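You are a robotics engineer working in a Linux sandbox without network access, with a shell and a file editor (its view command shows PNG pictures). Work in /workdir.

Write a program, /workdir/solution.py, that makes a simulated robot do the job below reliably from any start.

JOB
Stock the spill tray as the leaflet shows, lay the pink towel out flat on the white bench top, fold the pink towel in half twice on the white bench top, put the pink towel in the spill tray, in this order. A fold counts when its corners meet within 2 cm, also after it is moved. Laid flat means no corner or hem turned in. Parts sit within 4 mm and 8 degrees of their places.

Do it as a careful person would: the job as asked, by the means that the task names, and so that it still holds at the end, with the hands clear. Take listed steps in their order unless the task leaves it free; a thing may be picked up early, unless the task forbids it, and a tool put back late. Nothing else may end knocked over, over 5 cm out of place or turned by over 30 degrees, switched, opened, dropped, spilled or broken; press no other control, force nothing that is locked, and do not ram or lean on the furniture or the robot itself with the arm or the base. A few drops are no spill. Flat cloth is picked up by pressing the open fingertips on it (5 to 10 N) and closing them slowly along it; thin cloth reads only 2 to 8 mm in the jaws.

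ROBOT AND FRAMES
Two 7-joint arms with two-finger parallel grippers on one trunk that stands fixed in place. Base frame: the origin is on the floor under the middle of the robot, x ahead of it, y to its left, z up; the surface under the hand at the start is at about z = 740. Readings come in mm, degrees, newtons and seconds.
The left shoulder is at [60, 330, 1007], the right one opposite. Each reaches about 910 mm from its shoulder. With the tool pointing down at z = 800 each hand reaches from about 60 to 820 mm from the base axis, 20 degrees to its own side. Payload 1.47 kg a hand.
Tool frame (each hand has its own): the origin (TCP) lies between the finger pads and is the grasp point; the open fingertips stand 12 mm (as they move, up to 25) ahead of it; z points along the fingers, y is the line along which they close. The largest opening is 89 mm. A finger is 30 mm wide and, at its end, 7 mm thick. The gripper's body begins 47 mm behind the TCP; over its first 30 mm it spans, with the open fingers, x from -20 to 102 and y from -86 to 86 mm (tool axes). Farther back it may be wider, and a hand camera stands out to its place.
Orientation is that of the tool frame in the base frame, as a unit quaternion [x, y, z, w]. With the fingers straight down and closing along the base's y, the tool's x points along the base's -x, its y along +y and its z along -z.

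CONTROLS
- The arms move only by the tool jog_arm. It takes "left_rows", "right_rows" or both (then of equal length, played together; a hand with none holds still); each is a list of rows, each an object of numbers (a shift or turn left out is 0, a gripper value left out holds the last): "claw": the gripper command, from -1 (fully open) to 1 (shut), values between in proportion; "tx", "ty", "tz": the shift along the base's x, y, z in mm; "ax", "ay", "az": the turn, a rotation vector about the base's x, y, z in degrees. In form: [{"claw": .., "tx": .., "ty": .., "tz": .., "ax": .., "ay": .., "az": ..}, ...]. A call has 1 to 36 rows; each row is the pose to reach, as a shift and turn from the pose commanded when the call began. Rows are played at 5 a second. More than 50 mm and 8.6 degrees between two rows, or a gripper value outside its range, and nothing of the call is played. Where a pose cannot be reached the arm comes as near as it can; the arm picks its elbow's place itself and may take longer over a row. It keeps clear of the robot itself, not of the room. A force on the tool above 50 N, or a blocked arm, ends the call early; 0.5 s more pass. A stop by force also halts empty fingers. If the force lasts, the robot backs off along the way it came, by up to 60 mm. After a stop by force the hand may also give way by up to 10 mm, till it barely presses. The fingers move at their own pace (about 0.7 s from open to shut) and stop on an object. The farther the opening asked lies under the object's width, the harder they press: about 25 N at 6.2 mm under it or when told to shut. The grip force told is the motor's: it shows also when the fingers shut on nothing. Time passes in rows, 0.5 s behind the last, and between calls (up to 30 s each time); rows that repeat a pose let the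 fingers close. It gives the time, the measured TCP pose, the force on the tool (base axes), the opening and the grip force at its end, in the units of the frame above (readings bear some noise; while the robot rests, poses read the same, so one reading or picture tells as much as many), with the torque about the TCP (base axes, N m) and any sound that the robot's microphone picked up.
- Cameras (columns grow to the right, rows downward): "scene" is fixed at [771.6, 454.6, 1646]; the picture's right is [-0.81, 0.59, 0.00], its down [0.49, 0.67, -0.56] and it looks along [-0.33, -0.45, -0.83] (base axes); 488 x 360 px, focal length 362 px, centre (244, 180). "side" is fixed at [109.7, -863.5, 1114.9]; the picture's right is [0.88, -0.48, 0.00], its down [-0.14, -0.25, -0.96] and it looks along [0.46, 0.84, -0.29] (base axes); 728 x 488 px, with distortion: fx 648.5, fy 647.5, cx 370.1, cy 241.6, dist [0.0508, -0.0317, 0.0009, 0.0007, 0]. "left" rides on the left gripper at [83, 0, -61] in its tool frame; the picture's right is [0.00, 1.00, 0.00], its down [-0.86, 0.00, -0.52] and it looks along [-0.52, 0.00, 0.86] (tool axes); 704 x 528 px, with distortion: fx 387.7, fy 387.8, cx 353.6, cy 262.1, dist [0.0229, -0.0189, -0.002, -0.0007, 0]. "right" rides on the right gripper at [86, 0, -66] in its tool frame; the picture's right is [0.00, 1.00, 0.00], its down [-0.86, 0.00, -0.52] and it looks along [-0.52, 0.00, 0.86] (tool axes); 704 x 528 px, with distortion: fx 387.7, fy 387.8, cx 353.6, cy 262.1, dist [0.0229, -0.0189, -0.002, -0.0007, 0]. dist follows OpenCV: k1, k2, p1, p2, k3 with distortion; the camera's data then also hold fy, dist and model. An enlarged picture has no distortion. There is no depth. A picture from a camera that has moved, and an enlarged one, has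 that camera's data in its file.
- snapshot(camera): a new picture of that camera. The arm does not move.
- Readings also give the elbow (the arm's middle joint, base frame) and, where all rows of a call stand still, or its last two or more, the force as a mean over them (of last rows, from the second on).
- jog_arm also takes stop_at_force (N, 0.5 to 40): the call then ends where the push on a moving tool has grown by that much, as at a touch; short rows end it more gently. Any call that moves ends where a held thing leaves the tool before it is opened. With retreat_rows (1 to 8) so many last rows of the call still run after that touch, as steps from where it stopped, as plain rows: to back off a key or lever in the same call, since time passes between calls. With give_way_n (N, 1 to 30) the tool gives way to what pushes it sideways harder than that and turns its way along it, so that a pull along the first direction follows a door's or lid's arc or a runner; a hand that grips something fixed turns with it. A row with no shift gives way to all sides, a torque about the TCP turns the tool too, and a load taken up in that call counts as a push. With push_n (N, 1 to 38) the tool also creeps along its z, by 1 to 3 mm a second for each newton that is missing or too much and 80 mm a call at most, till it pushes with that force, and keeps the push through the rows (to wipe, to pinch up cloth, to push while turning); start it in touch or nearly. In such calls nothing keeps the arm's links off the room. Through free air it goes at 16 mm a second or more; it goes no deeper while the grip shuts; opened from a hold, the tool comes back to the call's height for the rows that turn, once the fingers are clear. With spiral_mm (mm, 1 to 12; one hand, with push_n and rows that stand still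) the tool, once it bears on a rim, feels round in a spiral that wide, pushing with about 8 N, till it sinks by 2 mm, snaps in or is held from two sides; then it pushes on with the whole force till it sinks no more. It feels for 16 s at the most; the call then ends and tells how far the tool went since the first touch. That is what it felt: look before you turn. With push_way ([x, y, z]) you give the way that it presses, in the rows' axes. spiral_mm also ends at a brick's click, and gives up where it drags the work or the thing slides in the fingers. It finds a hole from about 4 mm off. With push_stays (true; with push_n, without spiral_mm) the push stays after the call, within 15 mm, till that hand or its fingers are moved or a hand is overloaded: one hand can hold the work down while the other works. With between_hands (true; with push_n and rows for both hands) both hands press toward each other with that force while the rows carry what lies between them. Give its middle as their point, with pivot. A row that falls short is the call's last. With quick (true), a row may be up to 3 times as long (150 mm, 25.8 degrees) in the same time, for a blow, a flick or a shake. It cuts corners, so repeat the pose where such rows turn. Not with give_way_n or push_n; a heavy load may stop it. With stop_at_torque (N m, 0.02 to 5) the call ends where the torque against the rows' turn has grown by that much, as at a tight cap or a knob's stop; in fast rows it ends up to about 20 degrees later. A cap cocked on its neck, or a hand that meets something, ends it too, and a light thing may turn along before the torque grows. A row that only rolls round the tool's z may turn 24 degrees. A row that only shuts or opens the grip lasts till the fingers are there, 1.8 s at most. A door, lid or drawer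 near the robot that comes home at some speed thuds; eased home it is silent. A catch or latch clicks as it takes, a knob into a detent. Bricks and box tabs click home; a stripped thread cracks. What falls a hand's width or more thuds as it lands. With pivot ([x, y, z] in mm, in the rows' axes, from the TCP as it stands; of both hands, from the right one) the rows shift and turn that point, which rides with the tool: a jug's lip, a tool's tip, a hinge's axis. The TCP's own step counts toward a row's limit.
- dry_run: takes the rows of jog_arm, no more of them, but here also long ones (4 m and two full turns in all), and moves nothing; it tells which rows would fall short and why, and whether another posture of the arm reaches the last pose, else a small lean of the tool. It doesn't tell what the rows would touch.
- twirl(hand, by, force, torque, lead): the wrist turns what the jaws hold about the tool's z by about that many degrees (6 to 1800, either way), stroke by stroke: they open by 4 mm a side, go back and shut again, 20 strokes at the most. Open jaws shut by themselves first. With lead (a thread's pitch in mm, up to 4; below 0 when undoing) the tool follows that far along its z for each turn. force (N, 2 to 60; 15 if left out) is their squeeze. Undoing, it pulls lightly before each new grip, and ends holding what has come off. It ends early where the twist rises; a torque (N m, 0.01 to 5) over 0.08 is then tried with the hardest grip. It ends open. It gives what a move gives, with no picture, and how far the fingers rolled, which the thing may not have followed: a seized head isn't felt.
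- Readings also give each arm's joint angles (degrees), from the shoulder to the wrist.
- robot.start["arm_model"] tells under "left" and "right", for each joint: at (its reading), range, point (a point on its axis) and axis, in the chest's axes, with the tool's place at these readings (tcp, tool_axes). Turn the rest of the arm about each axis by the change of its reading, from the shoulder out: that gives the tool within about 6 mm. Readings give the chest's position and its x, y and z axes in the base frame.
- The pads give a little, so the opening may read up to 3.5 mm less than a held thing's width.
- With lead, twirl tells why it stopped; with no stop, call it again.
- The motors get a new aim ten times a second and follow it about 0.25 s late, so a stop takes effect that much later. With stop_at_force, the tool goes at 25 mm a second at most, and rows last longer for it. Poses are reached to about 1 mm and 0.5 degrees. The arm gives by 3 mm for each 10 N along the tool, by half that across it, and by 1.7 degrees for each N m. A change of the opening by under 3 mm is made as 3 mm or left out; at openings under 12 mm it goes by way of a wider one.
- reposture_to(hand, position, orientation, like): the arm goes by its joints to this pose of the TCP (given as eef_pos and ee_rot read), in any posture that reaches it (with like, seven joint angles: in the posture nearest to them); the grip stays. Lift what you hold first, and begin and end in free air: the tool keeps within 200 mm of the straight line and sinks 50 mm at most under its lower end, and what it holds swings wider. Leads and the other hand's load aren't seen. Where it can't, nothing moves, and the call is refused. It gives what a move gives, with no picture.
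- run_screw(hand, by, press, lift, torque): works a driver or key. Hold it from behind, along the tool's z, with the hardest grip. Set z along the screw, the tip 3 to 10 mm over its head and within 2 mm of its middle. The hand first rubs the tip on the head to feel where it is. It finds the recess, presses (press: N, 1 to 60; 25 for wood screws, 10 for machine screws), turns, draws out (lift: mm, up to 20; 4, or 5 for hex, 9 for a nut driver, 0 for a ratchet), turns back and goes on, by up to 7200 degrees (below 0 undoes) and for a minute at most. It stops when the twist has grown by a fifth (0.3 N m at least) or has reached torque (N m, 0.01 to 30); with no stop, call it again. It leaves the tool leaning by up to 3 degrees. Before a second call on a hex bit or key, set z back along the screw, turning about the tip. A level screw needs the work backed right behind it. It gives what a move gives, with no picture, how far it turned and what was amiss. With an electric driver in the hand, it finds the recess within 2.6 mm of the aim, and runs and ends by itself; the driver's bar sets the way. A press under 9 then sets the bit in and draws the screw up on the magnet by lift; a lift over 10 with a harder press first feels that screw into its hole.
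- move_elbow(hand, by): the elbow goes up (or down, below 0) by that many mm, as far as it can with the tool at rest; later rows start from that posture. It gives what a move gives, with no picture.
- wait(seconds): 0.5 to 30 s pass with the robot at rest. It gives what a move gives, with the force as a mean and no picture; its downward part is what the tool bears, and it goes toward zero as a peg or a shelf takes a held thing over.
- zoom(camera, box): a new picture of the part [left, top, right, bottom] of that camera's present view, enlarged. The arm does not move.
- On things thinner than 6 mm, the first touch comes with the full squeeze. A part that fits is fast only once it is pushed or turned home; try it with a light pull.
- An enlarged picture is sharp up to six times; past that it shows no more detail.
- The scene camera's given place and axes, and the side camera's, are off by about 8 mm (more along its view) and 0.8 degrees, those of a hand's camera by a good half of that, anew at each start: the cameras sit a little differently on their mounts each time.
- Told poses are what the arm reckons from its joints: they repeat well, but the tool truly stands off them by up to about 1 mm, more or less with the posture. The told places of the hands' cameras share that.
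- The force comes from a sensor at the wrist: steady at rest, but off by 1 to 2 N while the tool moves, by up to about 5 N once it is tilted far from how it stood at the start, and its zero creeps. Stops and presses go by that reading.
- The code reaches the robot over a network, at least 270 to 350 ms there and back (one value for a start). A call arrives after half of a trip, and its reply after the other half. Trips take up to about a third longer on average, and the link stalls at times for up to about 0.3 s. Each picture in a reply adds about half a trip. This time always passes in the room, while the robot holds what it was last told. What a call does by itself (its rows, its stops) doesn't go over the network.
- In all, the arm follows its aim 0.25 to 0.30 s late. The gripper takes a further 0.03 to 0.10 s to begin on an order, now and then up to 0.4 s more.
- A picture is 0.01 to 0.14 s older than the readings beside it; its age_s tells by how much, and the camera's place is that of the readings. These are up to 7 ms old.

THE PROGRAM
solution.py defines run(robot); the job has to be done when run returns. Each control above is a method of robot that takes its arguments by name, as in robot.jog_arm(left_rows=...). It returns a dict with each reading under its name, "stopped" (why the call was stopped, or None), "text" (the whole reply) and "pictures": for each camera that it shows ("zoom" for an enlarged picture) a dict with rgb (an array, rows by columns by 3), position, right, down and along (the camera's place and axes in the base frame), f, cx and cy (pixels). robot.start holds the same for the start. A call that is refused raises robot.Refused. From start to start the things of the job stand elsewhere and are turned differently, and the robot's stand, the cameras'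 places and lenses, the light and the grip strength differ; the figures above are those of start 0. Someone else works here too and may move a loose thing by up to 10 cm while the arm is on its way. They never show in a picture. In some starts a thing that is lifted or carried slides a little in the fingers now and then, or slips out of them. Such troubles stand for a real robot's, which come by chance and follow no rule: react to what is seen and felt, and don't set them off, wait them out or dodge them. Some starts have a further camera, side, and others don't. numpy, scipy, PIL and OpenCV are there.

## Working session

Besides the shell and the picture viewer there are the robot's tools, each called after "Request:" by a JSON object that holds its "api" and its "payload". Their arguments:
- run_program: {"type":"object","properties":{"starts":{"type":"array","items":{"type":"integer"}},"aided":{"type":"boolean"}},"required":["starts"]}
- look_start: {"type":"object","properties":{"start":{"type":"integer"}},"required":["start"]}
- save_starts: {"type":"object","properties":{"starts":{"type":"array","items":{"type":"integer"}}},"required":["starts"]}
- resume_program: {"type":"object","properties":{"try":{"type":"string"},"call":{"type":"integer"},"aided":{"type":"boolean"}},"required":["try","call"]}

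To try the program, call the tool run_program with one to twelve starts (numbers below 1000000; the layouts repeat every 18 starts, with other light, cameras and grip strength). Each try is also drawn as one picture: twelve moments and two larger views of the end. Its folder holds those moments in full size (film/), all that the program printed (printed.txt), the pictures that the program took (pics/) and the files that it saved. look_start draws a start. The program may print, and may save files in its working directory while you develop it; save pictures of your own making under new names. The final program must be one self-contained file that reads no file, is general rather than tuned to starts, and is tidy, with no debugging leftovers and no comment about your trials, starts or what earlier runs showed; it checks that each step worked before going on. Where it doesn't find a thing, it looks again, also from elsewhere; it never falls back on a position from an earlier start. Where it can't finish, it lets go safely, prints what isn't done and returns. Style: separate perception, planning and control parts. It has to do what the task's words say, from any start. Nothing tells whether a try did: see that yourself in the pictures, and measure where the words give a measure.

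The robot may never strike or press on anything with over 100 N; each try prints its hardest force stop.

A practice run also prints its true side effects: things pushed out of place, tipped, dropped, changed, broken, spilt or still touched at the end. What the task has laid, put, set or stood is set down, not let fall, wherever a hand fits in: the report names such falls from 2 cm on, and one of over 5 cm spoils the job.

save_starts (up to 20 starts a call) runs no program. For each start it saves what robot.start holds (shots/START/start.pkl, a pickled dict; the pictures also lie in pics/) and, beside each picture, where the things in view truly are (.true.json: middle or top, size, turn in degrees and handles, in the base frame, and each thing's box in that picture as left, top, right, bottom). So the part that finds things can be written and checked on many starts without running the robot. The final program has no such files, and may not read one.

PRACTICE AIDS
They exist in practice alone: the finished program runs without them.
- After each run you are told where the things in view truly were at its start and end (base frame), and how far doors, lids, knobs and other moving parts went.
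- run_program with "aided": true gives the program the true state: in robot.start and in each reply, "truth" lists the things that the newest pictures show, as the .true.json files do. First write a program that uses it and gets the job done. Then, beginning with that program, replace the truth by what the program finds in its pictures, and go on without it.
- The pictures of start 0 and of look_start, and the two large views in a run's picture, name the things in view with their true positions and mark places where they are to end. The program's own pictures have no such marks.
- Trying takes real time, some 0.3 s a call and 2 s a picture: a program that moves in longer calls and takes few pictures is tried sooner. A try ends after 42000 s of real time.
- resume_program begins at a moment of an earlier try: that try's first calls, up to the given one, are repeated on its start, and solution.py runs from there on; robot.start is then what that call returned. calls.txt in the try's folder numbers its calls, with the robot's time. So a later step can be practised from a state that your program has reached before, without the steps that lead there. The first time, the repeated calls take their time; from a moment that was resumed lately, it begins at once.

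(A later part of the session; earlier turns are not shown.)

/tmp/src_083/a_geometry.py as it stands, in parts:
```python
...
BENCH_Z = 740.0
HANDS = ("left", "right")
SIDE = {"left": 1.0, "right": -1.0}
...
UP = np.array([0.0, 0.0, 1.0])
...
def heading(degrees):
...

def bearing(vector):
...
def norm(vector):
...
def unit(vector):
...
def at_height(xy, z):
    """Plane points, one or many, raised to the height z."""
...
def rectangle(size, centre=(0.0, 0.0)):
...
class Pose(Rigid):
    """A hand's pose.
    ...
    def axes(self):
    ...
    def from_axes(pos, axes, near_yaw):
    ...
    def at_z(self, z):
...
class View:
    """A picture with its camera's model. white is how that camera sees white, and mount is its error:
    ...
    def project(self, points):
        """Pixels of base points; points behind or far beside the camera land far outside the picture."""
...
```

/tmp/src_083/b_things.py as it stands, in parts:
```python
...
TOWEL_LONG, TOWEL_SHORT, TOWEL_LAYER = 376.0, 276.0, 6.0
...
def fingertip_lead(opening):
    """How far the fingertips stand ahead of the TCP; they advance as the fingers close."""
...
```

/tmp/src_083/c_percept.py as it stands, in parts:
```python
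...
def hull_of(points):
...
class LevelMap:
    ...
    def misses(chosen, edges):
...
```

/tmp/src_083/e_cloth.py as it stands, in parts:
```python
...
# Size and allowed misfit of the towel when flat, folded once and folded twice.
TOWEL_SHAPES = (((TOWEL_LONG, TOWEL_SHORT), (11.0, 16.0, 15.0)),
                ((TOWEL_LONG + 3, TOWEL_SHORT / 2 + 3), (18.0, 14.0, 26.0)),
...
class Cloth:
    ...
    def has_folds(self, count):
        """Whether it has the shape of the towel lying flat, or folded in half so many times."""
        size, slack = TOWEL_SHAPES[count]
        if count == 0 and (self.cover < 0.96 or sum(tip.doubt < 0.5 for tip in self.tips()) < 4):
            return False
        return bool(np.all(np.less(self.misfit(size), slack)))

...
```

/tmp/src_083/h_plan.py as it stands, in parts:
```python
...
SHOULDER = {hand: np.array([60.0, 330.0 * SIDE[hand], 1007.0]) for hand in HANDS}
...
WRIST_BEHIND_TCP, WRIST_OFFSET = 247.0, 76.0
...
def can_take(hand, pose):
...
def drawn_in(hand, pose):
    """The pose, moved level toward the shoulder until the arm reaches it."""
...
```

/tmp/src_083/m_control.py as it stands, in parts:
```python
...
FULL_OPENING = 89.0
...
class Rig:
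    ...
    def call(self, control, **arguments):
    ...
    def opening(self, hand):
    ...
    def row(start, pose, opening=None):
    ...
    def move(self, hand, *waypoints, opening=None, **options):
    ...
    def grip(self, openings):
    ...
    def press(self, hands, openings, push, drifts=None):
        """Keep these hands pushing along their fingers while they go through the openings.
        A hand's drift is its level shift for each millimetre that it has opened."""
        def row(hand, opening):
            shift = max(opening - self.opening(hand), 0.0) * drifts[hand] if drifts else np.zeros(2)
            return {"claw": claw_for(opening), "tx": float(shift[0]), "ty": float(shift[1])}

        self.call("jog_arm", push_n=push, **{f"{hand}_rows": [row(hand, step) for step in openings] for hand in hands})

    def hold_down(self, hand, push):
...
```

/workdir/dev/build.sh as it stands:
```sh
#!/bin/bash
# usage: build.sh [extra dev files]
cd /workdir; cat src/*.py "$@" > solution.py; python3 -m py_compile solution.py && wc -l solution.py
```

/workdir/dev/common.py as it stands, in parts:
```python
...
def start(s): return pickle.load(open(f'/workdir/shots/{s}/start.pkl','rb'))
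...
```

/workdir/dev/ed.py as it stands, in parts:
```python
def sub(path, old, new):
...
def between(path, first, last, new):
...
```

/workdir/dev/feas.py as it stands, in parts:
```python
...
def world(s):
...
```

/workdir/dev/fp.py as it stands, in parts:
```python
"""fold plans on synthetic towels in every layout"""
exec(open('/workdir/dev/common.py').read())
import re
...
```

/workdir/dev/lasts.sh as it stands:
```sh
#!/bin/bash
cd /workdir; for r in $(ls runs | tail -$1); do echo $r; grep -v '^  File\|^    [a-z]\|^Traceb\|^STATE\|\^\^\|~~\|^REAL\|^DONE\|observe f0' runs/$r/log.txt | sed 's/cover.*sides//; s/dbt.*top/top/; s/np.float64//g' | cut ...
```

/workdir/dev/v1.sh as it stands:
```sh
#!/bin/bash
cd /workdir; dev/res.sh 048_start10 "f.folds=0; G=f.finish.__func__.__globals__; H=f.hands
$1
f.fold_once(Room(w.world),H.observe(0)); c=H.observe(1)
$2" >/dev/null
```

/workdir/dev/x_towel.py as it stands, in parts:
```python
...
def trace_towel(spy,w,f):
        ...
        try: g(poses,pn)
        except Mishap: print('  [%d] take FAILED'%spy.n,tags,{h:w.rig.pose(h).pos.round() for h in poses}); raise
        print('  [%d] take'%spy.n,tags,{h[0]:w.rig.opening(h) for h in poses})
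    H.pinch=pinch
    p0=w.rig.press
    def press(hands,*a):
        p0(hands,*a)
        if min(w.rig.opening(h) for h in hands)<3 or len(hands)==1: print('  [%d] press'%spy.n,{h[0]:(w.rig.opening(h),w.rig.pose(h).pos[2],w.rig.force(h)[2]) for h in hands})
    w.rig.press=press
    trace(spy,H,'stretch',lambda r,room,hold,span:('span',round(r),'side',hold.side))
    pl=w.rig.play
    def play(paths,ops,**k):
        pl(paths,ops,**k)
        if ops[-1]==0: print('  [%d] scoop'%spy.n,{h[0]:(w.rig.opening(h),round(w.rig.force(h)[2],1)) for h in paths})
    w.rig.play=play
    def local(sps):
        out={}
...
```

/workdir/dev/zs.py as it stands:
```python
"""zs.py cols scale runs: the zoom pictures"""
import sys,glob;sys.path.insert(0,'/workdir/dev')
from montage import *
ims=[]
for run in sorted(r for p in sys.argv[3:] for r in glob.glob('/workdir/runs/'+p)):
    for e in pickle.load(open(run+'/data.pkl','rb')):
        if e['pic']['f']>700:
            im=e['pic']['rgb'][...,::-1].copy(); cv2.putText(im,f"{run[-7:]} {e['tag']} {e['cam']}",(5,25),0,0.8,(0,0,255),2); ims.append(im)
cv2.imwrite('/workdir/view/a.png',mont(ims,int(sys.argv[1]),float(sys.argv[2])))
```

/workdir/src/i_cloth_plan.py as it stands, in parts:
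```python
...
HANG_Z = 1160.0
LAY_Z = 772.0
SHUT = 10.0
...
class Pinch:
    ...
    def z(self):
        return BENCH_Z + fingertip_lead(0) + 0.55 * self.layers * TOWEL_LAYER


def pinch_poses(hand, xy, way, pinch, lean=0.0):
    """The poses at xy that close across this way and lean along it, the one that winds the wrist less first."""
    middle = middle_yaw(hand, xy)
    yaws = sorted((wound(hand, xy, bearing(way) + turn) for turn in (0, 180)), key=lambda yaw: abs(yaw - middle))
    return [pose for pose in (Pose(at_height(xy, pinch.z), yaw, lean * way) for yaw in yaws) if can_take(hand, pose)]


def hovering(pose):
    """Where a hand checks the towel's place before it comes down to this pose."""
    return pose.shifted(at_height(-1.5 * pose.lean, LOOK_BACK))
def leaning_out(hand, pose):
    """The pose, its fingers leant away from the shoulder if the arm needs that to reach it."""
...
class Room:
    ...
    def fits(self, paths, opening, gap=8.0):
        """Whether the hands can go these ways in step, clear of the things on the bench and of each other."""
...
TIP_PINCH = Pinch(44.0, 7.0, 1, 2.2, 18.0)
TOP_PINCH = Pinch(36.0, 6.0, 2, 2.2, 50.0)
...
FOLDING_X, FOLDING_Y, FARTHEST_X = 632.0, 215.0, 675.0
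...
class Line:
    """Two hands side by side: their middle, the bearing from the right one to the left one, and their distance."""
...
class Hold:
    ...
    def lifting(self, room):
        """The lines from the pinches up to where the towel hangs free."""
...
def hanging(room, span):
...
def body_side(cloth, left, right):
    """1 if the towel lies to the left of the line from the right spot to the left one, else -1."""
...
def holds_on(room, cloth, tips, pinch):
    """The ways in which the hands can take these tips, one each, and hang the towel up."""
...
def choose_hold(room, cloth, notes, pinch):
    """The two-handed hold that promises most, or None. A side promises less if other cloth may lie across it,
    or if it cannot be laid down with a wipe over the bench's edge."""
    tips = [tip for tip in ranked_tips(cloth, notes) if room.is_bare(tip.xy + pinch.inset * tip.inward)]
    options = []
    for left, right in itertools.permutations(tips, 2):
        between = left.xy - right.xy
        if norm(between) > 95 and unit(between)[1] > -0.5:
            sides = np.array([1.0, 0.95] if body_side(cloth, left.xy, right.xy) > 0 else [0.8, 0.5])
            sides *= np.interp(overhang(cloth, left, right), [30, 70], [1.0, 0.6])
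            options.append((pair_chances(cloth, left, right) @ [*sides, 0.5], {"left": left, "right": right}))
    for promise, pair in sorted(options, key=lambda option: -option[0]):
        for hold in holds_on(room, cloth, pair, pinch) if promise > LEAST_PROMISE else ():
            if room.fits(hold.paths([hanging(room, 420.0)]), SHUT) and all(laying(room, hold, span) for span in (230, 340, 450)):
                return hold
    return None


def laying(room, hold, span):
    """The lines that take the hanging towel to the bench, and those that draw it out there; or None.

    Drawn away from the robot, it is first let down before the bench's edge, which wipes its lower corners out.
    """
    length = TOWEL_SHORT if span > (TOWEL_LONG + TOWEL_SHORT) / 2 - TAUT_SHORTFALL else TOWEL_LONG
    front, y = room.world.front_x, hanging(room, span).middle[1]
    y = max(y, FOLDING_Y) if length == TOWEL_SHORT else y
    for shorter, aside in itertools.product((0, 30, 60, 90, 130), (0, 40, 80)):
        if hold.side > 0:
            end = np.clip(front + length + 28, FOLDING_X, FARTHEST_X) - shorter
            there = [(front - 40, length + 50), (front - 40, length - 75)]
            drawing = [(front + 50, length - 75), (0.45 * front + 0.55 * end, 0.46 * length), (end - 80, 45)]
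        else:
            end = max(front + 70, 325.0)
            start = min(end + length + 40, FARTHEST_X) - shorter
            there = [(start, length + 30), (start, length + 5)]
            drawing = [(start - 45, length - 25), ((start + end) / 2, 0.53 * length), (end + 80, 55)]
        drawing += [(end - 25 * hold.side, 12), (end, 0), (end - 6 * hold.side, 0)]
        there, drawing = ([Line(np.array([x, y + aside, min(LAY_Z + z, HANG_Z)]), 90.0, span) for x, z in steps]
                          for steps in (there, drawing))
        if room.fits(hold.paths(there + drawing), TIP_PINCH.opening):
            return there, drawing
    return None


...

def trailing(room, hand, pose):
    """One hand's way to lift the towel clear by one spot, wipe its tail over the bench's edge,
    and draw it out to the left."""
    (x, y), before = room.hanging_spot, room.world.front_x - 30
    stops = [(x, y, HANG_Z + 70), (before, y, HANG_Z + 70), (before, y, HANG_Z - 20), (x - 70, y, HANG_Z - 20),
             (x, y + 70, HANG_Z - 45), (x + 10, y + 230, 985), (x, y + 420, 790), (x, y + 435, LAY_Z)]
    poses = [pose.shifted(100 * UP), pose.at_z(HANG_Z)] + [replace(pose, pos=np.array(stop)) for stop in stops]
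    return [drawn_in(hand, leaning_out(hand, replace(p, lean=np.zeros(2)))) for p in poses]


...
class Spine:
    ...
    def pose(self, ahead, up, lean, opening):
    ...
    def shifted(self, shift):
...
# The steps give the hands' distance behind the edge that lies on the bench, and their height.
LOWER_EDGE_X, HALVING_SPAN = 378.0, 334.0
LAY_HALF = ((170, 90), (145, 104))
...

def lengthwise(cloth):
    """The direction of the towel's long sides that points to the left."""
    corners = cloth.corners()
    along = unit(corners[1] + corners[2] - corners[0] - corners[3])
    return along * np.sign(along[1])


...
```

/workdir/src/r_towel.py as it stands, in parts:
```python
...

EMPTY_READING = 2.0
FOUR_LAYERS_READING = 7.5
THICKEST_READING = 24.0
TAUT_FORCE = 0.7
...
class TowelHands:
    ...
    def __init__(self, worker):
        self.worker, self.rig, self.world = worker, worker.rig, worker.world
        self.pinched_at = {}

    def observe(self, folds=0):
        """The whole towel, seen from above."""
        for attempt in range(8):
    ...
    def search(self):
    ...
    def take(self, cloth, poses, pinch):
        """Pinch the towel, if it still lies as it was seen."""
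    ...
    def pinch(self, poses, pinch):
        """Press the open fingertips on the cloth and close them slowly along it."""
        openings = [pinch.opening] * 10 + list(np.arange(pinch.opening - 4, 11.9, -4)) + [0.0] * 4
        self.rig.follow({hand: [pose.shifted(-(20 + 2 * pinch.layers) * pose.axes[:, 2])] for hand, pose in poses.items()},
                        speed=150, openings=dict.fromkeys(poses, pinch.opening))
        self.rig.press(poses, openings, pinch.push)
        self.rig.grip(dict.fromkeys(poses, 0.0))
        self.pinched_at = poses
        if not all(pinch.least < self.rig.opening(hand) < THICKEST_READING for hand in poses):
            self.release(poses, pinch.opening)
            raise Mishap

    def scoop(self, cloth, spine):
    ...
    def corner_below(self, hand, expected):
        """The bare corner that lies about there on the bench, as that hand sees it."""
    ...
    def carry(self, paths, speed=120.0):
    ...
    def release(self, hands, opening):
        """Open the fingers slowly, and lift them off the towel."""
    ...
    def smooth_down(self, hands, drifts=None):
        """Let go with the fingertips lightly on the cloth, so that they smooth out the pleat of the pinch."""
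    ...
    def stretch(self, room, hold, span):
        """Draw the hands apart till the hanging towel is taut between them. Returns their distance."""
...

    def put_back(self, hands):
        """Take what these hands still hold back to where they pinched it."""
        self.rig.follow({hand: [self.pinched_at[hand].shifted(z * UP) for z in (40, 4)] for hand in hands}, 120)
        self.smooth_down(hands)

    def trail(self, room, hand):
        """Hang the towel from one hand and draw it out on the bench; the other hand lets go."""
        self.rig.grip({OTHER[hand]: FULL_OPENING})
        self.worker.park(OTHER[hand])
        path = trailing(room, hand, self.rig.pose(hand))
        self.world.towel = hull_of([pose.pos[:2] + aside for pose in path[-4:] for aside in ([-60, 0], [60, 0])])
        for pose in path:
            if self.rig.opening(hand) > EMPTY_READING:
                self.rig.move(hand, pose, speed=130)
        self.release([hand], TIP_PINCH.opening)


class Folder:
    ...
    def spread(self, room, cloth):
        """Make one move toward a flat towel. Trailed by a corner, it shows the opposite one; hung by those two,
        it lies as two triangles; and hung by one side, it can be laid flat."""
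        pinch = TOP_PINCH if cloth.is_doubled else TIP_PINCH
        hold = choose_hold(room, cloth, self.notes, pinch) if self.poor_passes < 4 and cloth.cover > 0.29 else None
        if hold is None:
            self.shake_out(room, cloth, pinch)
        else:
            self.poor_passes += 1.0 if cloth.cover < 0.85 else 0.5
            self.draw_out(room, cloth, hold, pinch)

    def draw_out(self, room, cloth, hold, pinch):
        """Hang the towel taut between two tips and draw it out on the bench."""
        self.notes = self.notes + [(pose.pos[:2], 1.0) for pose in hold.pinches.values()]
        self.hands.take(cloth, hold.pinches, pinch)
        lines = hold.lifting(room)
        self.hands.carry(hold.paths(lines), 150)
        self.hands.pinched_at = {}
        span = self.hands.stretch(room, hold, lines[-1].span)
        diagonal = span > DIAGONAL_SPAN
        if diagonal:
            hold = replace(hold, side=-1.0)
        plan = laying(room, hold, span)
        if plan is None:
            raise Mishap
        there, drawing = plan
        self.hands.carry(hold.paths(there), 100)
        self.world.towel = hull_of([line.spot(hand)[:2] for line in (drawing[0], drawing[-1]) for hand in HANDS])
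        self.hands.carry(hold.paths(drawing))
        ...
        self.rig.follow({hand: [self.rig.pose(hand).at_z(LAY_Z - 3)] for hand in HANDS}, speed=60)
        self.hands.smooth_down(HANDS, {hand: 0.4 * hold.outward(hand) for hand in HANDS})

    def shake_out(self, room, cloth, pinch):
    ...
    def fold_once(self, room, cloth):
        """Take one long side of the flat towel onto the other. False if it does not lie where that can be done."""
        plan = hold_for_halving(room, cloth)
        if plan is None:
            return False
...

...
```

```bash
cd /workdir && python - <<'EOF'
import pickle,numpy as np
np.set_printoptions(suppress=True,precision=0,linewidth=200)
from scipy.spatial.transform import Rotation
d=pickle.load(open('runs/082_start47/data.pkl','rb'))
for e in d:
    if 181<=int(e['tag'])<=184:
        r=e['reading']
        for h in('left','right'):
            A=Rotation.from_quat(r[h+'_ee_rot']).as_matrix(); p=np.array(r[h+'_eef_pos'])
            print(e['tag'],h,p,'wrist',p-247*A[:,2],'cam',p+A@[85,0,-63],'elbow',r[h+'_elbow'],r[h+'_joint angles'])
        break
s=pickle.load(open('shots/0/start.pkl','rb')); print([j['range'] for j in s['arm_model']['right']['joints']] if 'joints' in s['arm_model']['right'] else s['arm_model']['right'])
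EOF
grep -l "passed its limit" runs/*/log.txt | while read f; do echo $f $(grep -o "\[[0-9]*\] stopped: stopped in row [0-9]* ([a-z]* hand): the force on the tool passed its limit at [0-9]* N" $f | sed 's/stopped: stopped in//; s/: the force.*at//' | awk '$(NF-1)>45'); done | awk 'NF>1'; python dev/show.py 2 0.6 082_start47:182,183
```

```text
182 left [415. -72. 883.] wrist [ 470. -126. 1118.] cam [ 486. -143.  916.] elbow [227.0, 210.0, 1221.9] [29.6, 34.4, 24.7, 84.5, -11.3, 82.2, 10.3]
182 right [244. -86. 883.] wrist [ 211. -153. 1119.] cam [272. -31. 969.] elbow [-45.0, -434.0, 1265.2] [46.8, -39.9, 6.1, 171.2, 14.4, 32.0, -22.3]
{'at': [-60.79, 35.95, 87.93, 102.06, -36.72, 79.03, -145.3], 'range': [[-175.0, 175.0], [-116.0, 118.0], [-175.0, 175.0], [-3.0, 181.0], [-175.0, 175.0], [-95.0, 178.0], [-175.0, 175.0]], 'point': [[60.0, -330.0, 0.0], [60.0, -330.0, 0.0], [143.9, -480.1, 237.2], [190.5, -455.9, 236.1], [503.0, -295.8, 232.1], [503.0, -295.8, 232.1], [565.5, -252.5, 135.1]], 'axis': [[0.0, 0.0, 1.0], [0.8729, 0.488, 0.0], [0.2865, -0.5124, 0.8096], [-0.3633, 0.7238, 0.5867], [0.8071, 0.559, -0.1899], [-0.5695, 0.822, -0.0005], [0.0005, -0.0002, -1.0]], 'slides': [False, False, False, False, False, False, False], 'tcp': [565.6, -252.5, -14.7], 'tool_axes': [[-1.0, -0.0002, -0.0005], [-0.0002, 1.0, -0.0002], [0.0005, -0.0002, -1.0]]}
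runs/055_start10/log.txt [6] row 4 (right hand) 53 N [8] row 4 (left hand) 51 N [11] row 5 (right hand) 57 N [13] row 4 (left hand) 56 N [16] row 3 (right hand) 62 N [25] row 4 (left hand) 52 N [29] row 5 (left hand) 58 N [30] row 7 (right hand) 59 N
runs/082_start47/log.txt [185] row 13 (right hand) 63 N [187] row 1 (right hand) 251 N
```

View /workdir/view/a.png

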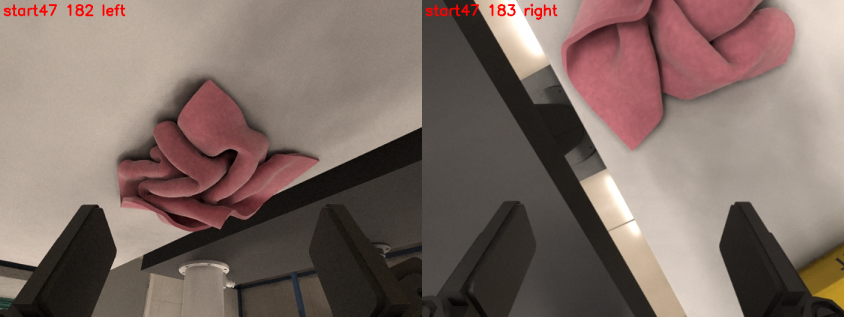

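```bash
cd /workdir && cat > /tmp/t.py <<'EOF'
exec(open('/workdir/dev/common.py').read())
def span(hand,pose):
    f=pose.axes[:,2]; t=SHOULDER[hand]-(pose.pos-WRIST_BEHIND_TCP*f); a=t@f
    return np.hypot(a,norm(t-a*f)-WRIST_OFFSET)
R=[]
for f in glob.glob('/workdir/runs/082_*/data.pkl')[:8]:
    for e in pickle.load(open(f,'rb')):
        r=e['reading']
        for h in HANDS:
            p=Pose.from_axes(np.array(r[h+'_eef_pos']),Rotation.from_quat(r[h+'_ee_rot']).as_matrix(),0); R.append((span(h,p),r[h+'_joint angles'][3],p.pos[2]))
R=np.array(R)
for lo in range(140,340,20):
    m=(R[:,0]>=lo)&(R[:,0]<lo+20)
    if m.any(): print(lo,m.sum(),(m&(R[:,2]<950)).sum(),R[m,1].min(),R[m,1].max())
print(span('right',Pose(np.array([265.,-50,769]),0,18*unit([33,67]))))
for x in (290,320,350,380): print(x,span('left',Pose(np.array([x,390.,770]),0)))
for x in (178,228): print(x,span('left',Pose(np.array([x,382.,973]),0)),leaning_out('left',Pose(np.array([x,382.,973]),0)).lean)
EOF
python /tmp/t.py; grep -n "ARM_SPAN\|in_reach\|can_take" src/*.py | cut -c1-150
```

```text
140 2 2 177.7 177.7
160 4 4 175.6 175.6
180 2 2 171.2 171.2
200 2 2 164.4 164.4
220 2 2 162.6 162.6
240 10 10 155.7 157.4
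260 10 10 152.0 155.1
280 38 38 147.9 152.0
300 16 16 144.3 147.4
320 16 16 140.4 143.0
201.39154586272534
290 162.0062111618739
320 191.09511046872956
350 220.36886712809277
380 249.77667102405078
178 219.48271096171817 [0. 0.]
228 235.24824188212668 [0. 0.]
src/h_plan.py:7:ARM_SPAN = (150.0, 634.0)
src/h_plan.py:103:def in_reach(hand, pose):
src/h_plan.py:108:    return ARM_SPAN[0] < span < ARM_SPAN[1]
src/h_plan.py:121:def can_take(hand, pose):
src/h_plan.py:122:    return in_reach(hand, pose) and abs(pose.yaw - middle_yaw(hand, pose.pos)) < 152.0
src/h_plan.py:143:        if cost < best[0] and (aside == 0 or in_reach(hand, via.at_z(z)) and via.pos[0] > world.front_x + 50):
src/h_plan.py:152:        if in_reach(hand, pose.shifted(shift * way)):
src/h_plan.py:246:        if not all(can_take(hand, p) for p in (pose, pose.shifted(60 * UP), grasp.backed_off(LOOK_BACK))):
src/h_plan.py:263:        if can_take("right", pose):
src/h_plan.py:303:        taker = "right" if in_reach("right", Pose(at_height(xy + 12 * unit(xy), 940.0), 0.0)) else "left"
src/h_plan.py:310:            if (can_take(grasp.hand, pose) and in_reach(grasp.hand, pose.shifted(100 * UP))
src/h_plan.py:334:            if all(can_take(hand, stop) for stop in path) and obstacles.gap([stop.to_base(points) for stop in path]) > 4:
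src/i_cloth_plan.py:32:    return [pose for pose in (Pose(at_height(xy, pinch.z), yaw, lean * way) for yaw in yaws) if can_take(hand, pose)]
src/i_cloth_plan.py:44:    return next((option for option in leant if in_reach(hand, option.shifted(10 * outward))), pose)
src/i_cloth_plan.py:61:        if not all(can_take(hand, pose) for hand, path in paths.items() for pose in path):
```

```bash
cd /workdir && dev/res.sh 082_start47 "def tell(t):
    print(t,*['%s %s F%s T%s J%s E%s'%(h[0],rig.pose(h).pos.round(),rig.force(h).round(),rig.reading[h+'_torque'],np.round(rig.reading[h+'_joint angles']),np.round(rig.reading[h+'_elbow'])) for h in HANDS],sep='\n   ')
tell('start'); snap(rig,[330,-60,980],260,cams=('scene',)); snap(rig,[330,-60,980],260,cams=('side',))
rig.press(HANDS,[44.]*10+list(np.arange(40,11.9,-4))+[0.]*4,7.); tell('pressed'); print(rig.reading['stopped'])
snap(rig,[330,-60,980],260,cams=('scene',))"
```

```text
2871 solution.py
```

Request:
{"api": "resume_program", "payload": {"try": "082_start47", "call": 184, "aided": true}}

```text
start 47: the program ran to its end; ended at 393 s after 6 calls; force stops 1, the hardest at 76 N; side effects: spill towel is still touched; picture: runs/088_start47/film.png
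truly, at the start (base frame, mm): spill tray middle [464.0, -403.0, 756.0], turned -169.0 degrees; disinfectant bottle middle [457.0, 301.0, 796.0], turned 32.0 degrees; absorbent shaker middle [670.0, 161.0, 785.0], turned 103.0 degrees; glove pack middle [444.0, 178.0, 782.0], turned 90.0 degrees; waste bag roll middle [262.0, 197.0, 787.0], turned 137.0 degrees; wipe pack middle [628.0, -170.0, 777.0], turned 75.0 degrees; pink towel middle [339.0, 33.0, 761.0], its own corners [[352.0, 64.0, 743.0], [411.0, -63.0, 743.0], [251.0, -76.0, 743.0], [391.0, 77.0, 787.0]], 28% lying open; white bench top top [578.0, -80.0, 740.0], turned -90.0 degrees; spill tray top [457.0, -369.0, 744.0], turned -169.0 degrees; leaflet middle [767.0, -200.0, 873.0], turned -89.0 degrees
truly, at the end (base frame, mm): spill tray middle [464.0, -403.0, 756.0], turned -169.0 degrees; disinfectant bottle middle [577.0, -481.0, 800.0], turned -32.0 degrees; absorbent shaker middle [523.0, -491.0, 789.0], turned 62.0 degrees; glove pack middle [475.0, -501.0, 786.0], turned 11.0 degrees; waste bag roll middle [433.0, -509.0, 791.0], turned -107.0 degrees; wipe pack middle [389.0, -518.0, 781.0], turned 101.0 degrees; pink towel middle [338.0, 33.0, 761.0], its own corners [[351.0, 64.0, 743.0], [407.0, -68.0, 749.0], [250.0, -73.0, 749.0], [390.0, 77.0, 786.0]], 25% lying open; white bench top top [578.0, -80.0, 740.0], turned -90.0 degrees; spill tray top [457.0, -369.0, 744.0], turned -169.0 degrees; leaflet middle [767.0, -200.0, 873.0], turned -89.0 degrees
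```

```bash
cd /workdir && r=$(ls runs | tail -1); echo $r; grep -v STATE runs/$r/log.txt | cut -c1-400; python dev/zs.py 3 0.8 $r
```

```text
088_start47
start
   l [400. -53. 790.] F[ 0.  0. -1.] T[0.01, 0.1, 0.02] J[ 29.  37.  23.  97. -13.  67.  12.] E[ 238.  209. 1213.]
   r [255. -64. 789.] F[ 0. -0.  1.] T[-0.03, 0.03, -0.01] J[ 66.  -9.  -7. 171.  30.  -0. -33.] E[  68. -326. 1305.]
  [3] stopped: stopped in row 19 (right hand): the force on the tool passed its limit at 76 N (the readin
pressed
   l [397. -49. 769.] F[ 0. -0.  6.] T[0.04, 0.09, 0.02] J[ 29.  38.  23. 100. -14.  63.  12.] E[ 240.  208. 1210.]
   r [259. -56. 768.] F[-1. -1.  6.] T[-0.28, 0.26, -0.05] J[140.  -4. -79. 167.  36.  -5. -39.] E[ 101. -297. 1300.]
stopped in row 19 (right hand): the force on the tool passed its limit at 76 N (the readings are from after the stop); the commanded pose is now the measured one
DONE 4 open 0.25 top 805 z[0, 6, 6, 43] d01,12,23,30,02,13 [143, 157, 205, 41, 170, 145]
REAL 53 {'zoom': 4, 'jog_arm': 48} 3 pics
```

View /workdir/view/a.png

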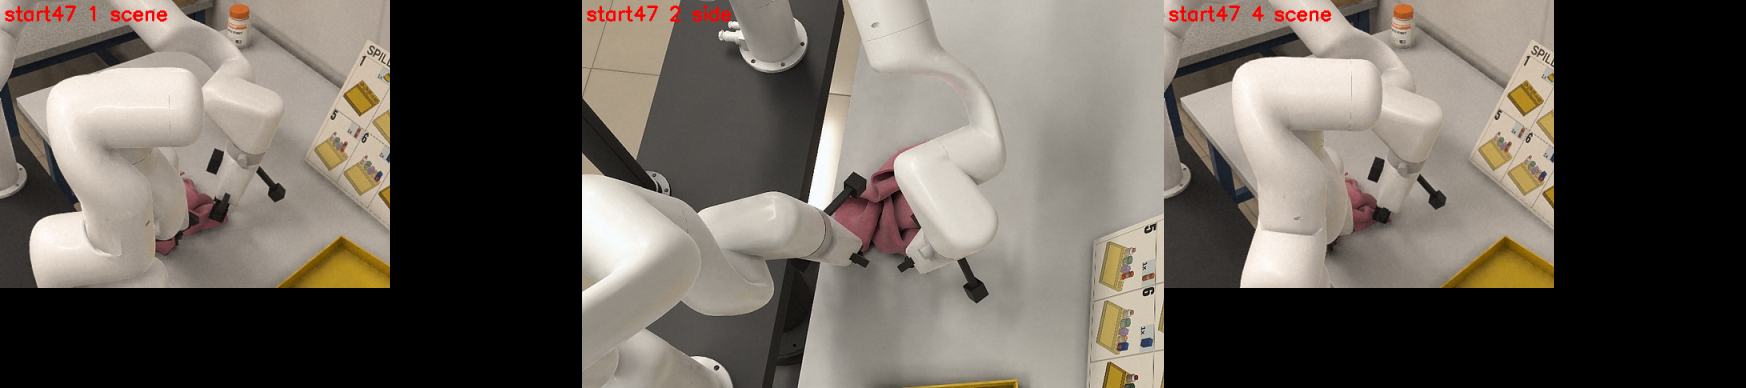

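```bash
cd /workdir && grep -h "observe f0 cover \(1\.\|0\.9[6-9]\)" runs/082_*/log.txt runs/07[034]_*/log.txt | sed 's/.*cover//; s/mid.*ang/a/; s/d01.*13//; s/sides//' | awk '{print}' | python -c "
import sys,re
for l in sys.stdin:
    m=re.search(r'mis \[(.*?)\] dbt (\S+)',l); mis=list(map(int,m[1].split())); d=float(m[2])
    if not(mis[0]<11 and mis[1]<16 and mis[2]<15 and d<0.5) or 'open 1.00' not in l and 'open 0.99' not in l: print('ACC' if mis[0]<11 and mis[1]<16 and mis[2]<15 and d<0.5 else 'rej',re.sub(' +',' ',l.strip()).replace(', ',','))
" | cut -c1-140; grep -hc "observe f0 cover \(1\.\|0\.9[6-9]\)" runs/082_*/log.txt runs/07[034]_*/log.txt | paste -sd+ | bc
```

```text
rej 1.02 a 89 [380 276 377 279] mis [4 4 6] dbt 0.9 | open 1.00 top 746 z[0,0,1,2] [376,279,375,275,465,468]
rej 1.03 a 89 [377 277 377 278] mis [2 6 0] dbt 2.3 | open 1.00 top 746 z[3,0,1,2] [375,278,376,277,467,466]
rej 0.99 a -89 [365 271 371 278] mis [11 7 3] dbt 2.0 | open 0.98 top 755 z[0,0,1,1] [364,279,372,270,458,460]
rej 1.02 a 89 [379 277 375 277] mis [3 7 0] dbt 2.1 | open 1.00 top 746 z[2,0,2,0] [377,277,375,277,466,467]
rej 1.02 a 88 [381 275 376 277] mis [5 5 2] dbt 0.8 | open 1.00 top 747 z[4,1,1,0] [376,276,376,275,466,466]
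rej 1.02 a -88 [380 276 373 279] mis [4 5 5] dbt 0.8 | open 1.00 top 748 z[2,5,0,0] [371,274,376,278,463,465]
rej 1.02 a 89 [380 278 380 279] mis [4 4 3] dbt 1.0 | open 1.00 top 747 z[2,4,3,0] [377,275,377,277,467,467]
rej 1.02 a 89 [379 277 378 279] mis [3 4 2] dbt 0.8 | open 1.00 top 748 z[2,5,3,0] [375,275,375,277,469,462]
rej 1.02 a 89 [378 279 381 279] mis [5 4 1] dbt 0.9 | open 1.00 top 747 z[2,4,3,0] [378,275,374,277,468,464]
rej 1.02 a -89 [380 279 379 279] mis [4 6 2] dbt 1.1 | open 1.00 top 748 z[3,5,3,0] [376,277,377,277,468,466]
rej 1.01 a 7 [376 277 372 276] mis [ 4 9 17] dbt 0.0 | open 0.99 top 749 z[2,2,3,5] [375,273,368,275,471,453]
rej 0.98 a -83 [341 274 378 280] mis [35 6 21] dbt 0.0 | open 0.96 top 761 z[0,0,1,2] [309,278,375,268,409,462]
rej 0.98 a -84 [341 273 379 278] mis [35 5 17] dbt 0.0 | open 0.96 top 762 z[0,0,1,2] [312,276,377,264,412,460]
rej 0.97 a -84 [342 274 379 278] mis [34 6 15] dbt 0.0 | open 0.96 top 761 z[0,0,1,2] [311,278,375,265,412,459]
rej 0.99 a -89 [364 271 371 277] mis [12 6 4] dbt 0.0 | open 0.98 top 749 z[0,0,0,0] [364,278,371,271,460,456]
rej 1.01 a 89 [380 277 375 277] mis [4 5 1] dbt 2.1 | open 0.99 top 750 z[3,7,4,0] [372,273,377,277,466,462]
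rej 1.01 a 0 [374 276 370 275] mis [ 6 7 21] dbt 0.0 | open 1.00 top 748 z[4,0,0,2] [373,277,372,272,453,471]
rej 1.01 a -89 [380 275 370 282] mis [6 7 9] dbt 0.6 | open 1.00 top 749 z[1,1,2,0] [378,273,369,279,468,460]
rej 0.96 a -82 [338 265 373 278] mis [38 10 9] dbt 0.0 | open 0.95 top 769 z[0,0,0,0] [315,278,372,265,422,451]
rej 1.02 a -88 [380 274 375 275] mis [ 4 5 10] dbt 1.2 | open 1.00 top 748 z[1,0,0,4] [375,277,375,274,469,461]
rej 0.97 a 81 [341 271 374 266] mis [35 23 17] dbt 4.7 | open 0.96 top 768 z[0,3,0,0] [372,267,352,250,456,433]
ACC 1.01 a 2 [378 273 374 272] mis [4 9 5] dbt 0.0 | open 0.98 top 747 z[3,0,0,0] [377,272,373,271,459,467]
rej 0.97 a -1 [368 273 376 262] mis [14 15 13] dbt 0.0 | open 0.95 top 761 z[9,0,2,16] [367,273,374,256,460,450]
rej 1.01 a 88 [379 275 372 278] mis [4 6 5] dbt 1.3 | open 1.00 top 750 z[0,2,2,0] [376,273,373,279,467,463]
rej 1.02 a 0 [375 272 378 278] mis [4 8 3] dbt 2.0 | open 1.00 top 746 z[2,0,2,0] [374,273,378,277,464,467]
rej 1.01 a 0 [371 273 377 274] mis [ 5 12 1] dbt 2.4 | open 1.00 top 746 z[0,0,1,0] [377,273,373,273,463,464]
rej 1.00 a -89 [372 271 375 279] mis [5 5 0] dbt 1.4 | open 1.00 top 751 z[2,0,1,4] [372,279,376,269,464,462]
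rej 1.01 a 87 [376 275 376 278] mis [2 5 4] dbt 2.0 | open 1.00 top 746 z[0,0,1,3] [375,278,376,274,468,464]
rej 1.01 a 89 [378 273 374 276] mis [3 5 1] dbt 1.8 | open 1.00 top 752 z[5,1,0,4] [374,278,373,273,464,464]
rej 1.02 a 89 [379 277 376 276] mis [3 4 2] dbt 1.4 | open 1.00 top 746 z[2,2,1,1] [378,278,375,277,469,466]
rej 1.03 a 0 [375 277 375 277] mis [1 8 0] dbt 2.2 | open 1.00 top 747 z[1,0,1,1] [374,274,376,274,465,463]
rej 1.03 a 0 [378 279 373 277] mis [3 7 5] dbt 2.5 | open 1.00 top 748 z[0,2,1,1] [377,274,373,276,467,462]
rej 1.01 a 0 [375 273 373 270] mis [ 6 11 7] dbt 2.8 | open 0.99 top 748 z[3,2,0,0] [371,274,375,273,465,459]
rej 1.01 a 0 [376 278 376 274] mis [ 2 10 7] dbt 2.6 | open 1.00 top 747 z[0,1,3,2] [378,273,373,274,466,462]
rej 1.01 a -89 [379 274 369 276] mis [7 8 1] dbt 1.9 | open 1.00 top 759 z[2,16,0,3] [373,275,369,272,463,458]
rej 0.99 a 89 [365 276 375 279] mis [11 6 10] dbt 1.6 | open 0.98 top 753 z[0,7,2,5] [364,277,374,274,466,454]
rej 1.01 a 1 [373 276 376 278] mis [ 3 13 1] dbt 2.3 | open 0.99 top 747 z[0,2,3,4] [376,274,371,274,462,464]
rej 1.01 a 88 [381 267 373 275] mis [9 7 5] dbt 1.6 | open 1.00 top 755 z[0,12,2,0] [373,275,373,269,459,464]
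rej 1.00 a 88 [377 274 369 276] mis [7 6 4] dbt 1.7 | open 0.99 top 749 z[6,0,2,1] [375,273,369,276,463,461]
rej 1.01 a 0 [377 276 373 273] mis [3 8 1] dbt 2.3 | open 1.00 top 747 z[3,0,2,1] [375,273,377,275,463,467]
rej 0.96 a 0 [375 278 380 237] mis [39 12 19] dbt 4.8 | open 0.93 top 763 z[3,0,1,0] [374,211,372,275,421,466]
rej 1.02 a 0 [378 273 376 274] mis [ 3 10 1] dbt 2.1 | open 1.00 top 748 z[2,1,0,0] [376,271,378,272,463,465]
rej 1.01 a -2 [378 273 374 269] mis [7 6 9] dbt 2.4 | open 1.00 top 754 z[0,1,3,2] [377,267,374,270,457,466]
rej 1.01 a 0 [382 274 363 276] mis [13 10 4] dbt 0.0 | open 0.99 top 752 z[0,0,2,9] [363,274,379,273,464,457]
rej 0.96 a -89 [347 277 377 279] mis [29 30 2] dbt 0.0 | open 0.94 top 768 z[0,3,0,0] [376,272,344,277,454,451]
rej 0.98 a 0 [377 249 382 276] mis [27 20 19] dbt 0.3 | open 0.96 top 760 z[0,0,3,5] [372,274,373,223,429,464]
rej 0.96 a 0 [375 247 382 276] mis [29 11 21] dbt 0.3 | open 0.93 top 761 z[0,0,3,4] [374,274,372,218,426,465]
rej 0.97 a -4 [381 280 374 249] mis [27 15 20] dbt 0.3 | open 0.94 top 761 z[0,0,3,5] [373,276,371,225,430,465]
rej 0.96 a 0 [376 245 382 276] mis [31 14 18] dbt 0.0 | open 0.94 top 761 z[0,0,3,5] [375,274,374,218,430,463]
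rej 1.01 a -7 [376 273 377 253] mis [23 20 7] dbt 2.3 | open 0.98 top 760 z[0,0,0,0] [369,274,375,239,443,460]
rej 0.98 a -1 [379 252 362 280] mis [24 14 10] dbt 0.0 | open 0.96 top 757 z[0,0,0,0] [378,250,361,278,458,449]
rej 0.99 a -9 [381 277 375 239] mis [37 22 9] dbt 0.7 | open 0.97 top 761 z[1,0,0,3] [374,218,368,275,428,460]
rej 0.97 a 0 [375 249 376 274] mis [27 24 12] dbt 0.0 | open 0.95 top 765 z[3,1,11,3] [375,250,368,273,457,450]
rej 0.98 a -5 [380 275 371 243] mis [33 27 16] dbt 0.2 | open 0.97 top 761 z[2,0,0,3] [371,224,365,273,424,462]
rej 1.00 a -86 [377 278 365 279] mis [11 8 7] dbt 0.0 | open 0.99 top 752 z[2,9,2,0] [362,272,375,278,458,461]bash: bc: command not found
```

```bash
cd /workdir && cat > /tmp/e.py <<'EOF'
exec(open('/workdir/dev/ed.py').read())
P='src/e_cloth.py'
sub(P,"(11.0, 16.0, 15.0)","(13.0, 16.0, 20.0)")
sub(P,"sum(tip.doubt < 0.5 for tip","sum(tip.doubt < 3.2 for tip")
P='src/i_cloth_plan.py'
sub(P,'''        return BENCH_Z + fingertip_lead(0) + 0.55 * self.layers * TOWEL_LAYER
''','''        return BENCH_Z + fingertip_lead(0) + 0.55 * self.layers * TOWEL_LAYER

    def after(self, misses):
        """The wider and firmer pinch that is tried after so many misses."""
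        return replace(self, opening=self.opening + 8 * (misses % 4), push=min(self.push + 1.5 * (misses % 4), 10.0))


def is_steady(hand, pose):
    """Near the shoulder, fingers that lean away from it bring two pairs of joints in line, and the arm may swing."""
    outward = (pose.pos - SHOULDER[hand])[:2]
    return norm(outward) > 520 or pose.lean @ unit(outward) < 3
''')
sub(P,'''    return [pose for pose in (Pose(at_height(xy, pinch.z), yaw, lean * way) for yaw in yaws) if can_take(hand, pose)]
''','''    poses = [Pose(at_height(xy, pinch.z), yaw, lean * way) for yaw in yaws]
    return [pose for pose in poses if can_take(hand, pose) and is_steady(hand, pose)]
''')
sub(P,'''            sides = np.array([1.0, 0.95] if body_side(cloth, left.xy, right.xy) > 0 else [0.8, 0.5])
''','''            sides = np.array([1.0, 0.85] if body_side(cloth, left.xy, right.xy) > 0 else [0.9, 0.5])
            sides *= [1.0, 0.5 if cloth.cover > 0.985 else 1.0]
''')
sub(P,"end = max(front + 70, 325.0)","end = max(front + (70 if length == TOWEL_SHORT else 20), 325.0)")
sub(P,'''def trailing(room, hand, pose):
    """One hand's way to lift the towel clear by one spot, wipe its tail over the bench's edge,
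    and draw it out to the left."""
    (x, y), before = room.hanging_spot, room.world.front_x - 30
    stops = [(x, y, HANG_Z + 70), (before, y, HANG_Z + 70), (before, y, HANG_Z - 20), (x - 70, y, HANG_Z - 20),
             (x, y + 70, HANG_Z - 45), (x + 10, y + 230, 985), (x, y + 420, 790), (x, y + 435, LAY_Z)]
    poses = [pose.shifted(100 * UP), pose.at_z(HANG_Z)] + [replace(pose, pos=np.array(stop)) for stop in stops]
    return [drawn_in(hand, leaning_out(hand, replace(p, lean=np.zeros(2)))) for p in poses]
''','''def trailing(room, hand, pose):
    """One hand's ways to lift the towel clear by one spot, to wipe its tail over the bench's edge,
    and to draw it out to the left."""
    (x, y), before = room.hanging_spot, room.world.front_x - 30
    lift = [pose.pos + 100 * UP, pose.at_z(HANG_Z).pos, (x, y, HANG_Z + 70)]
    wipe = [(before, y, HANG_Z + 70), (before, y, HANG_Z - 20), (x - 70, y, HANG_Z - 20)]
    draw = [(x, y + 70, HANG_Z - 45), (x + 10, y + 230, 985), (x, y + 420, 790), (x, y + 435, LAY_Z)]
    return [[drawn_in(hand, leaning_out(hand, Pose(np.array(stop), pose.yaw))) for stop in way] for way in (lift, wipe, draw)]
''')
between(P,'LOWER_EDGE_X, HALVING_SPAN','def lengthwise','''LOWER_EDGE_X, LONG_SPAN = 378.0, 340.0
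LAY_HALF = ((170, 90), (145, 104))
BRING_BACK = ((120, 110), (88, 92), (58, 64), (36, 38), (22, 18), (16, 3))


def laying_half(room, span):
    """The lines that wipe the hanging towel's lower half over the bench's edge and draw it out."""
    front, y = room.world.front_x, max(hanging(room, span).middle[1], FOLDING_Y)
    steps = [(front - 40, TOWEL_SHORT + 50), (front - 40, TOWEL_SHORT - 75), (front + 50, TOWEL_SHORT - 75)]
    steps += [(LOWER_EDGE_X + behind, z) for behind, z in LAY_HALF]
    return [Line(np.array([x, y, LAY_Z + z]), 90.0, span) for x, z in steps]


def hold_for_halving(room, cloth, pinch):
    """A hold on a long side of the flat towel that has the cameras facing outward, or None."""
    tips = [min(cloth.tips(), key=lambda tip: norm(tip.xy - corner)) for corner in cloth.corners()]
    for left, right in sorted((tips[:2], tips[2:]), key=lambda pair: pair[1].xy[1] - pair[0].xy[1]):
        for hold in holds_on(room, cloth, {"left": left, "right": right}, pinch):
            paths = hold.paths(laying_half(room, LONG_SPAN))
            if all(heading(paths[hand][0].yaw) @ hold.outward(hand) > 0 for hand in HANDS) and room.fits(paths, SHUT):
                return hold
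    return None


def bringing_back(corners, span):
    """The lines that take the held side onto the corners that lie on the bench."""
    way = bearing(corners["left"] - corners["right"])
    middle = (corners["left"] + corners["right"]) / 2
    return [Line(at_height(middle + behind * heading(way - 90), LAY_Z + z), way, span) for behind, z in BRING_BACK]


''')
P='src/m_control.py'
sub(P,'''        self.call("jog_arm", push_n=push, **{f"{hand}_rows": [row(hand, step) for step in openings] for hand in hands})
''','''        rows = {f"{hand}_rows": [row(hand, step) for step in openings] for hand in hands}
        return self.call("jog_arm", push_n=push, **rows)["stopped"]
''')
P='src/r_towel.py'
sub(P,'''        self.pinched_at = {}

    def observe''','''        self.pinched_at = {}
        self.misses = 0

    def observe''')
sub(P,'''        self.rig.press(poses, openings, pinch.push)
        self.rig.grip(dict.fromkeys(poses, 0.0))
        self.pinched_at = poses
        if not all(pinch.least < self.rig.opening(hand) < THICKEST_READING for hand in poses):
            self.release(poses, pinch.opening)
            raise Mishap
''','''        stopped = self.rig.press(poses, openings, pinch.push)
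        self.rig.grip(dict.fromkeys(poses, FULL_OPENING if stopped else 0.0))
        if not all(pinch.least < self.rig.opening(hand) < THICKEST_READING for hand in poses):
            self.misses += 1
            self.release(poses, FULL_OPENING if stopped else pinch.opening)
            raise Mishap
        self.pinched_at, self.misses = poses, 0
''')
sub(P,'''    def put_back(self, hands):''','''    def hang_up(self, room, cloth, hold, pinch):
        """Hang the towel taut between the hands. Returns their distance."""
        self.take(cloth, hold.pinches, pinch)
        lines = hold.lifting(room)
        self.carry(hold.paths(lines), 150)
        self.pinched_at = {}
        return self.stretch(room, hold, lines[-1].span)

    def put_back(self, hands):''')
between(P,'''        path = trailing(room, hand, self.rig.pose(hand))''','''        self.release([hand], TIP_PINCH.opening)''','''        lift, wipe, draw = trailing(room, hand, self.rig.pose(hand))
        self.world.towel = hull_of([pose.pos[:2] + aside for pose in draw for aside in ([-60, 0], [60, 0])])
        for path, least in ((lift, EMPTY_READING), (wipe, FIRM_READING), (draw, EMPTY_READING)):
            if self.rig.opening(hand) > least:
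                self.rig.move(hand, *path, speed=130)
''')
sub(P,"EMPTY_READING = 2.0\n","EMPTY_READING = 2.0\nFIRM_READING = 4.2\n")
sub(P,'''        self.hands.take(cloth, hold.pinches, pinch)
        lines = hold.lifting(room)
        self.hands.carry(hold.paths(lines), 150)
        self.hands.pinched_at = {}
        span = self.hands.stretch(room, hold, lines[-1].span)
''','''        span = self.hands.hang_up(room, cloth, hold, pinch)
''')
sub(P,"pinch = TOP_PINCH if cloth.is_doubled else TIP_PINCH","pinch = (TOP_PINCH if cloth.is_doubled else TIP_PINCH).after(self.hands.misses)")
between(P,"        plan = hold_for_halving(room, cloth)","        self.hands.smooth_down(HANDS, {hand: 0.4 * hold.outward(hand) for hand in HANDS})\n        self.folds, self.fold_faces, self.notes = 1",'''        pinch = TIP_PINCH.after(self.hands.misses)
        hold = hold_for_halving(room, cloth, pinch)
        if hold is None or cloth.outline[:, 0].min() < self.world.front_x + 10:
            return False
        span = self.hands.hang_up(room, cloth, hold, pinch)
        lines = laying_half(room, span)
        y = lines[0].middle[1]
        self.world.towel = rectangle((TOWEL_SHORT / 2, TOWEL_LONG), (LOWER_EDGE_X + TOWEL_SHORT / 4, y))
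        self.hands.carry(hold.paths(lines), 100)
        corners = {hand: self.hands.corner_below(hand, [LOWER_EDGE_X, y + SIDE[hand] * TOWEL_LONG / 2]).xy for hand in HANDS}
        self.hands.carry(hold.paths(bringing_back(corners, span)), 70)
''')
EOF
python /tmp/e.py; sed -i 's/        p0(hands,\*a)$/        r=p0(hands,*a)/; s/^    w.rig.press=press$/        return r\n    w.rig.press=press/' dev/x_towel.py; dev/v1.sh "pass" "f.fold(Room(w.world),c); c=H.observe(2)"
```

```text
(no output)
```

Request:
{"api": "resume_program", "payload": {"try": "048_start10", "call": 335, "aided": true}}

```text
start 10: the program ran to its end; ended at 876 s after 44 calls; force stops 0; side effects: none; picture: runs/089_start10/film.png
truly, at the start (base frame, mm): spill tray middle [552.0, -402.0, 756.0], turned 26.0 degrees; disinfectant bottle middle [763.0, 202.0, 796.0], turned -31.0 degrees; absorbent shaker middle [660.0, 171.0, 785.0], turned 12.0 degrees; glove pack middle [433.0, 369.0, 782.0], turned -27.0 degrees; waste bag roll middle [824.0, 286.0, 787.0], turned -118.0 degrees; wipe pack middle [688.0, 39.0, 777.0], turned -21.0 degrees; pink towel middle [449.0, -66.0, 760.0], its own corners [[476.0, -41.0, 743.0], [507.0, -177.0, 743.0], [361.0, -170.0, 743.0], [433.0, -14.0, 794.0]], 32% lying open; white bench top top [678.0, -130.0, 740.0], turned -90.0 degrees; spill tray top [566.0, -433.0, 744.0], turned 26.0 degrees
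truly, at the end (base frame, mm): spill tray middle [552.0, -402.0, 756.0], turned 26.0 degrees; disinfectant bottle middle [423.0, -354.0, 800.0], turned -64.0 degrees; absorbent shaker middle [472.0, -332.0, 789.0], turned -24.0 degrees; glove pack middle [517.0, -309.0, 786.0], turned -154.0 degrees; waste bag roll middle [554.0, -291.0, 791.0], turned -152.0 degrees; wipe pack middle [596.0, -272.0, 781.0], turned -65.0 degrees; pink towel middle [427.0, 123.0, 752.0], its own corners [[354.0, 209.0, 743.0], [351.0, 195.0, 769.0], [353.0, 211.0, 763.0], [356.0, 206.0, 750.0]], 26% lying open; white bench top top [678.0, -130.0, 740.0], turned -90.0 degrees; spill tray top [566.0, -433.0, 744.0], turned 26.0 degrees
```

```bash
cd /workdir && dev/lasts.sh 1; cat > dev/obsv.py <<'EOF'
"""obsv.py cols runs... : top-down crops of the observe pictures (f1/f2 by default)"""
exec(open('/workdir/dev/common.py').read())
import re
ims=[]; pat=os.environ.get('F','[12]')
for run in sorted(r for p in sys.argv[2:] for r in glob.glob('/workdir/runs/'+p)):
    d={e['tag']:e for e in pickle.load(open(run+'/data.pkl','rb'))}
    for m in re.finditer(r'\[(\d+) t\d+\] observe f%s cover \S+ mid \[(.*?)\]'%pat,open(run+'/log.txt').read()):
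        e=d[m[1]]; v=View(e['pic'],e['white'],e['mount']); mid=np.array(m[2].split(),float); s=0.9
        g=np.stack(np.meshgrid(np.arange(-215,215,s),np.arange(-125,125,s)),-1); P=at_height(mid-g[...,::-1],752.)
        px=v.project(P).astype(np.float32); im=cv2.remap(v.rgb[...,::-1],px[...,0],px[...,1],cv2.INTER_CUBIC); cv2.putText(im,run[-11:]+' '+m[1],(3,14),0,0.5,(0,0,255),1); ims.append(im)
n=int(sys.argv[1]); ims+=[ims[0]*0]*(-len(ims)%n); cv2.imwrite('/workdir/view/a.png',np.vstack([np.hstack(ims[k:k+n]) for k in range(0,len(ims),n)]))
EOF
sed -i '1i import os' dev/obsv.py; python dev/obsv.py 2 089_*
```

```text
089_start10
  [10] take {'left': '3@20', 'right': '2@18'} {'l': 4.0, 'r': 6.0}
  [14 t795] stretch ('span', 338, 'side', -1.0)
  [16 t803] corner_below ('l', [8.0, -7.0], 'dbt', -3.1, 'seen-true', [-0.0, -1.0])
  [17 t803] corner_below ('r', [21.0, -7.0], 'dbt', -3.1, 'seen-true', [-2.0, -0.0])
  [20] smooth [4.0, 4.8] {'l':[[-15,14,-22],[-27,15,-24]],'r':[[-13,-14,-14],[-25,-13,-11]]}
  [25 t824] observe f1  [371 136 380 131] mis [10  9  2] top 764  REL [[-2, 8], [-3, -3]]
  [33] take {'left': '2@113', 'right': '2@13'} {'l': 10.8, 'r': 6.8}
  [36 t852] follow_edge ({'l': [-16.0, -180.0], 'r': [-20.0, -181.0]}, '[[21,14,0],[18,11,8],[-139,-12,193],[-155,-24,161]]')
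  [37] before release [[21,15,0],[18,12,8],[-22,14,45],[-45,3,20]] [ 2. -0.  0.]
  [39] after release [[21,15,0],[18,13,7],[23,16,20],[7,19,26]]
  [44 t875] observe f2  [189 140 171 132] mis [21  7  5] top 774  REL [[-3, -2], [2, 1], [-14, 4]] z[0, 7, 20, 26] max 16
```

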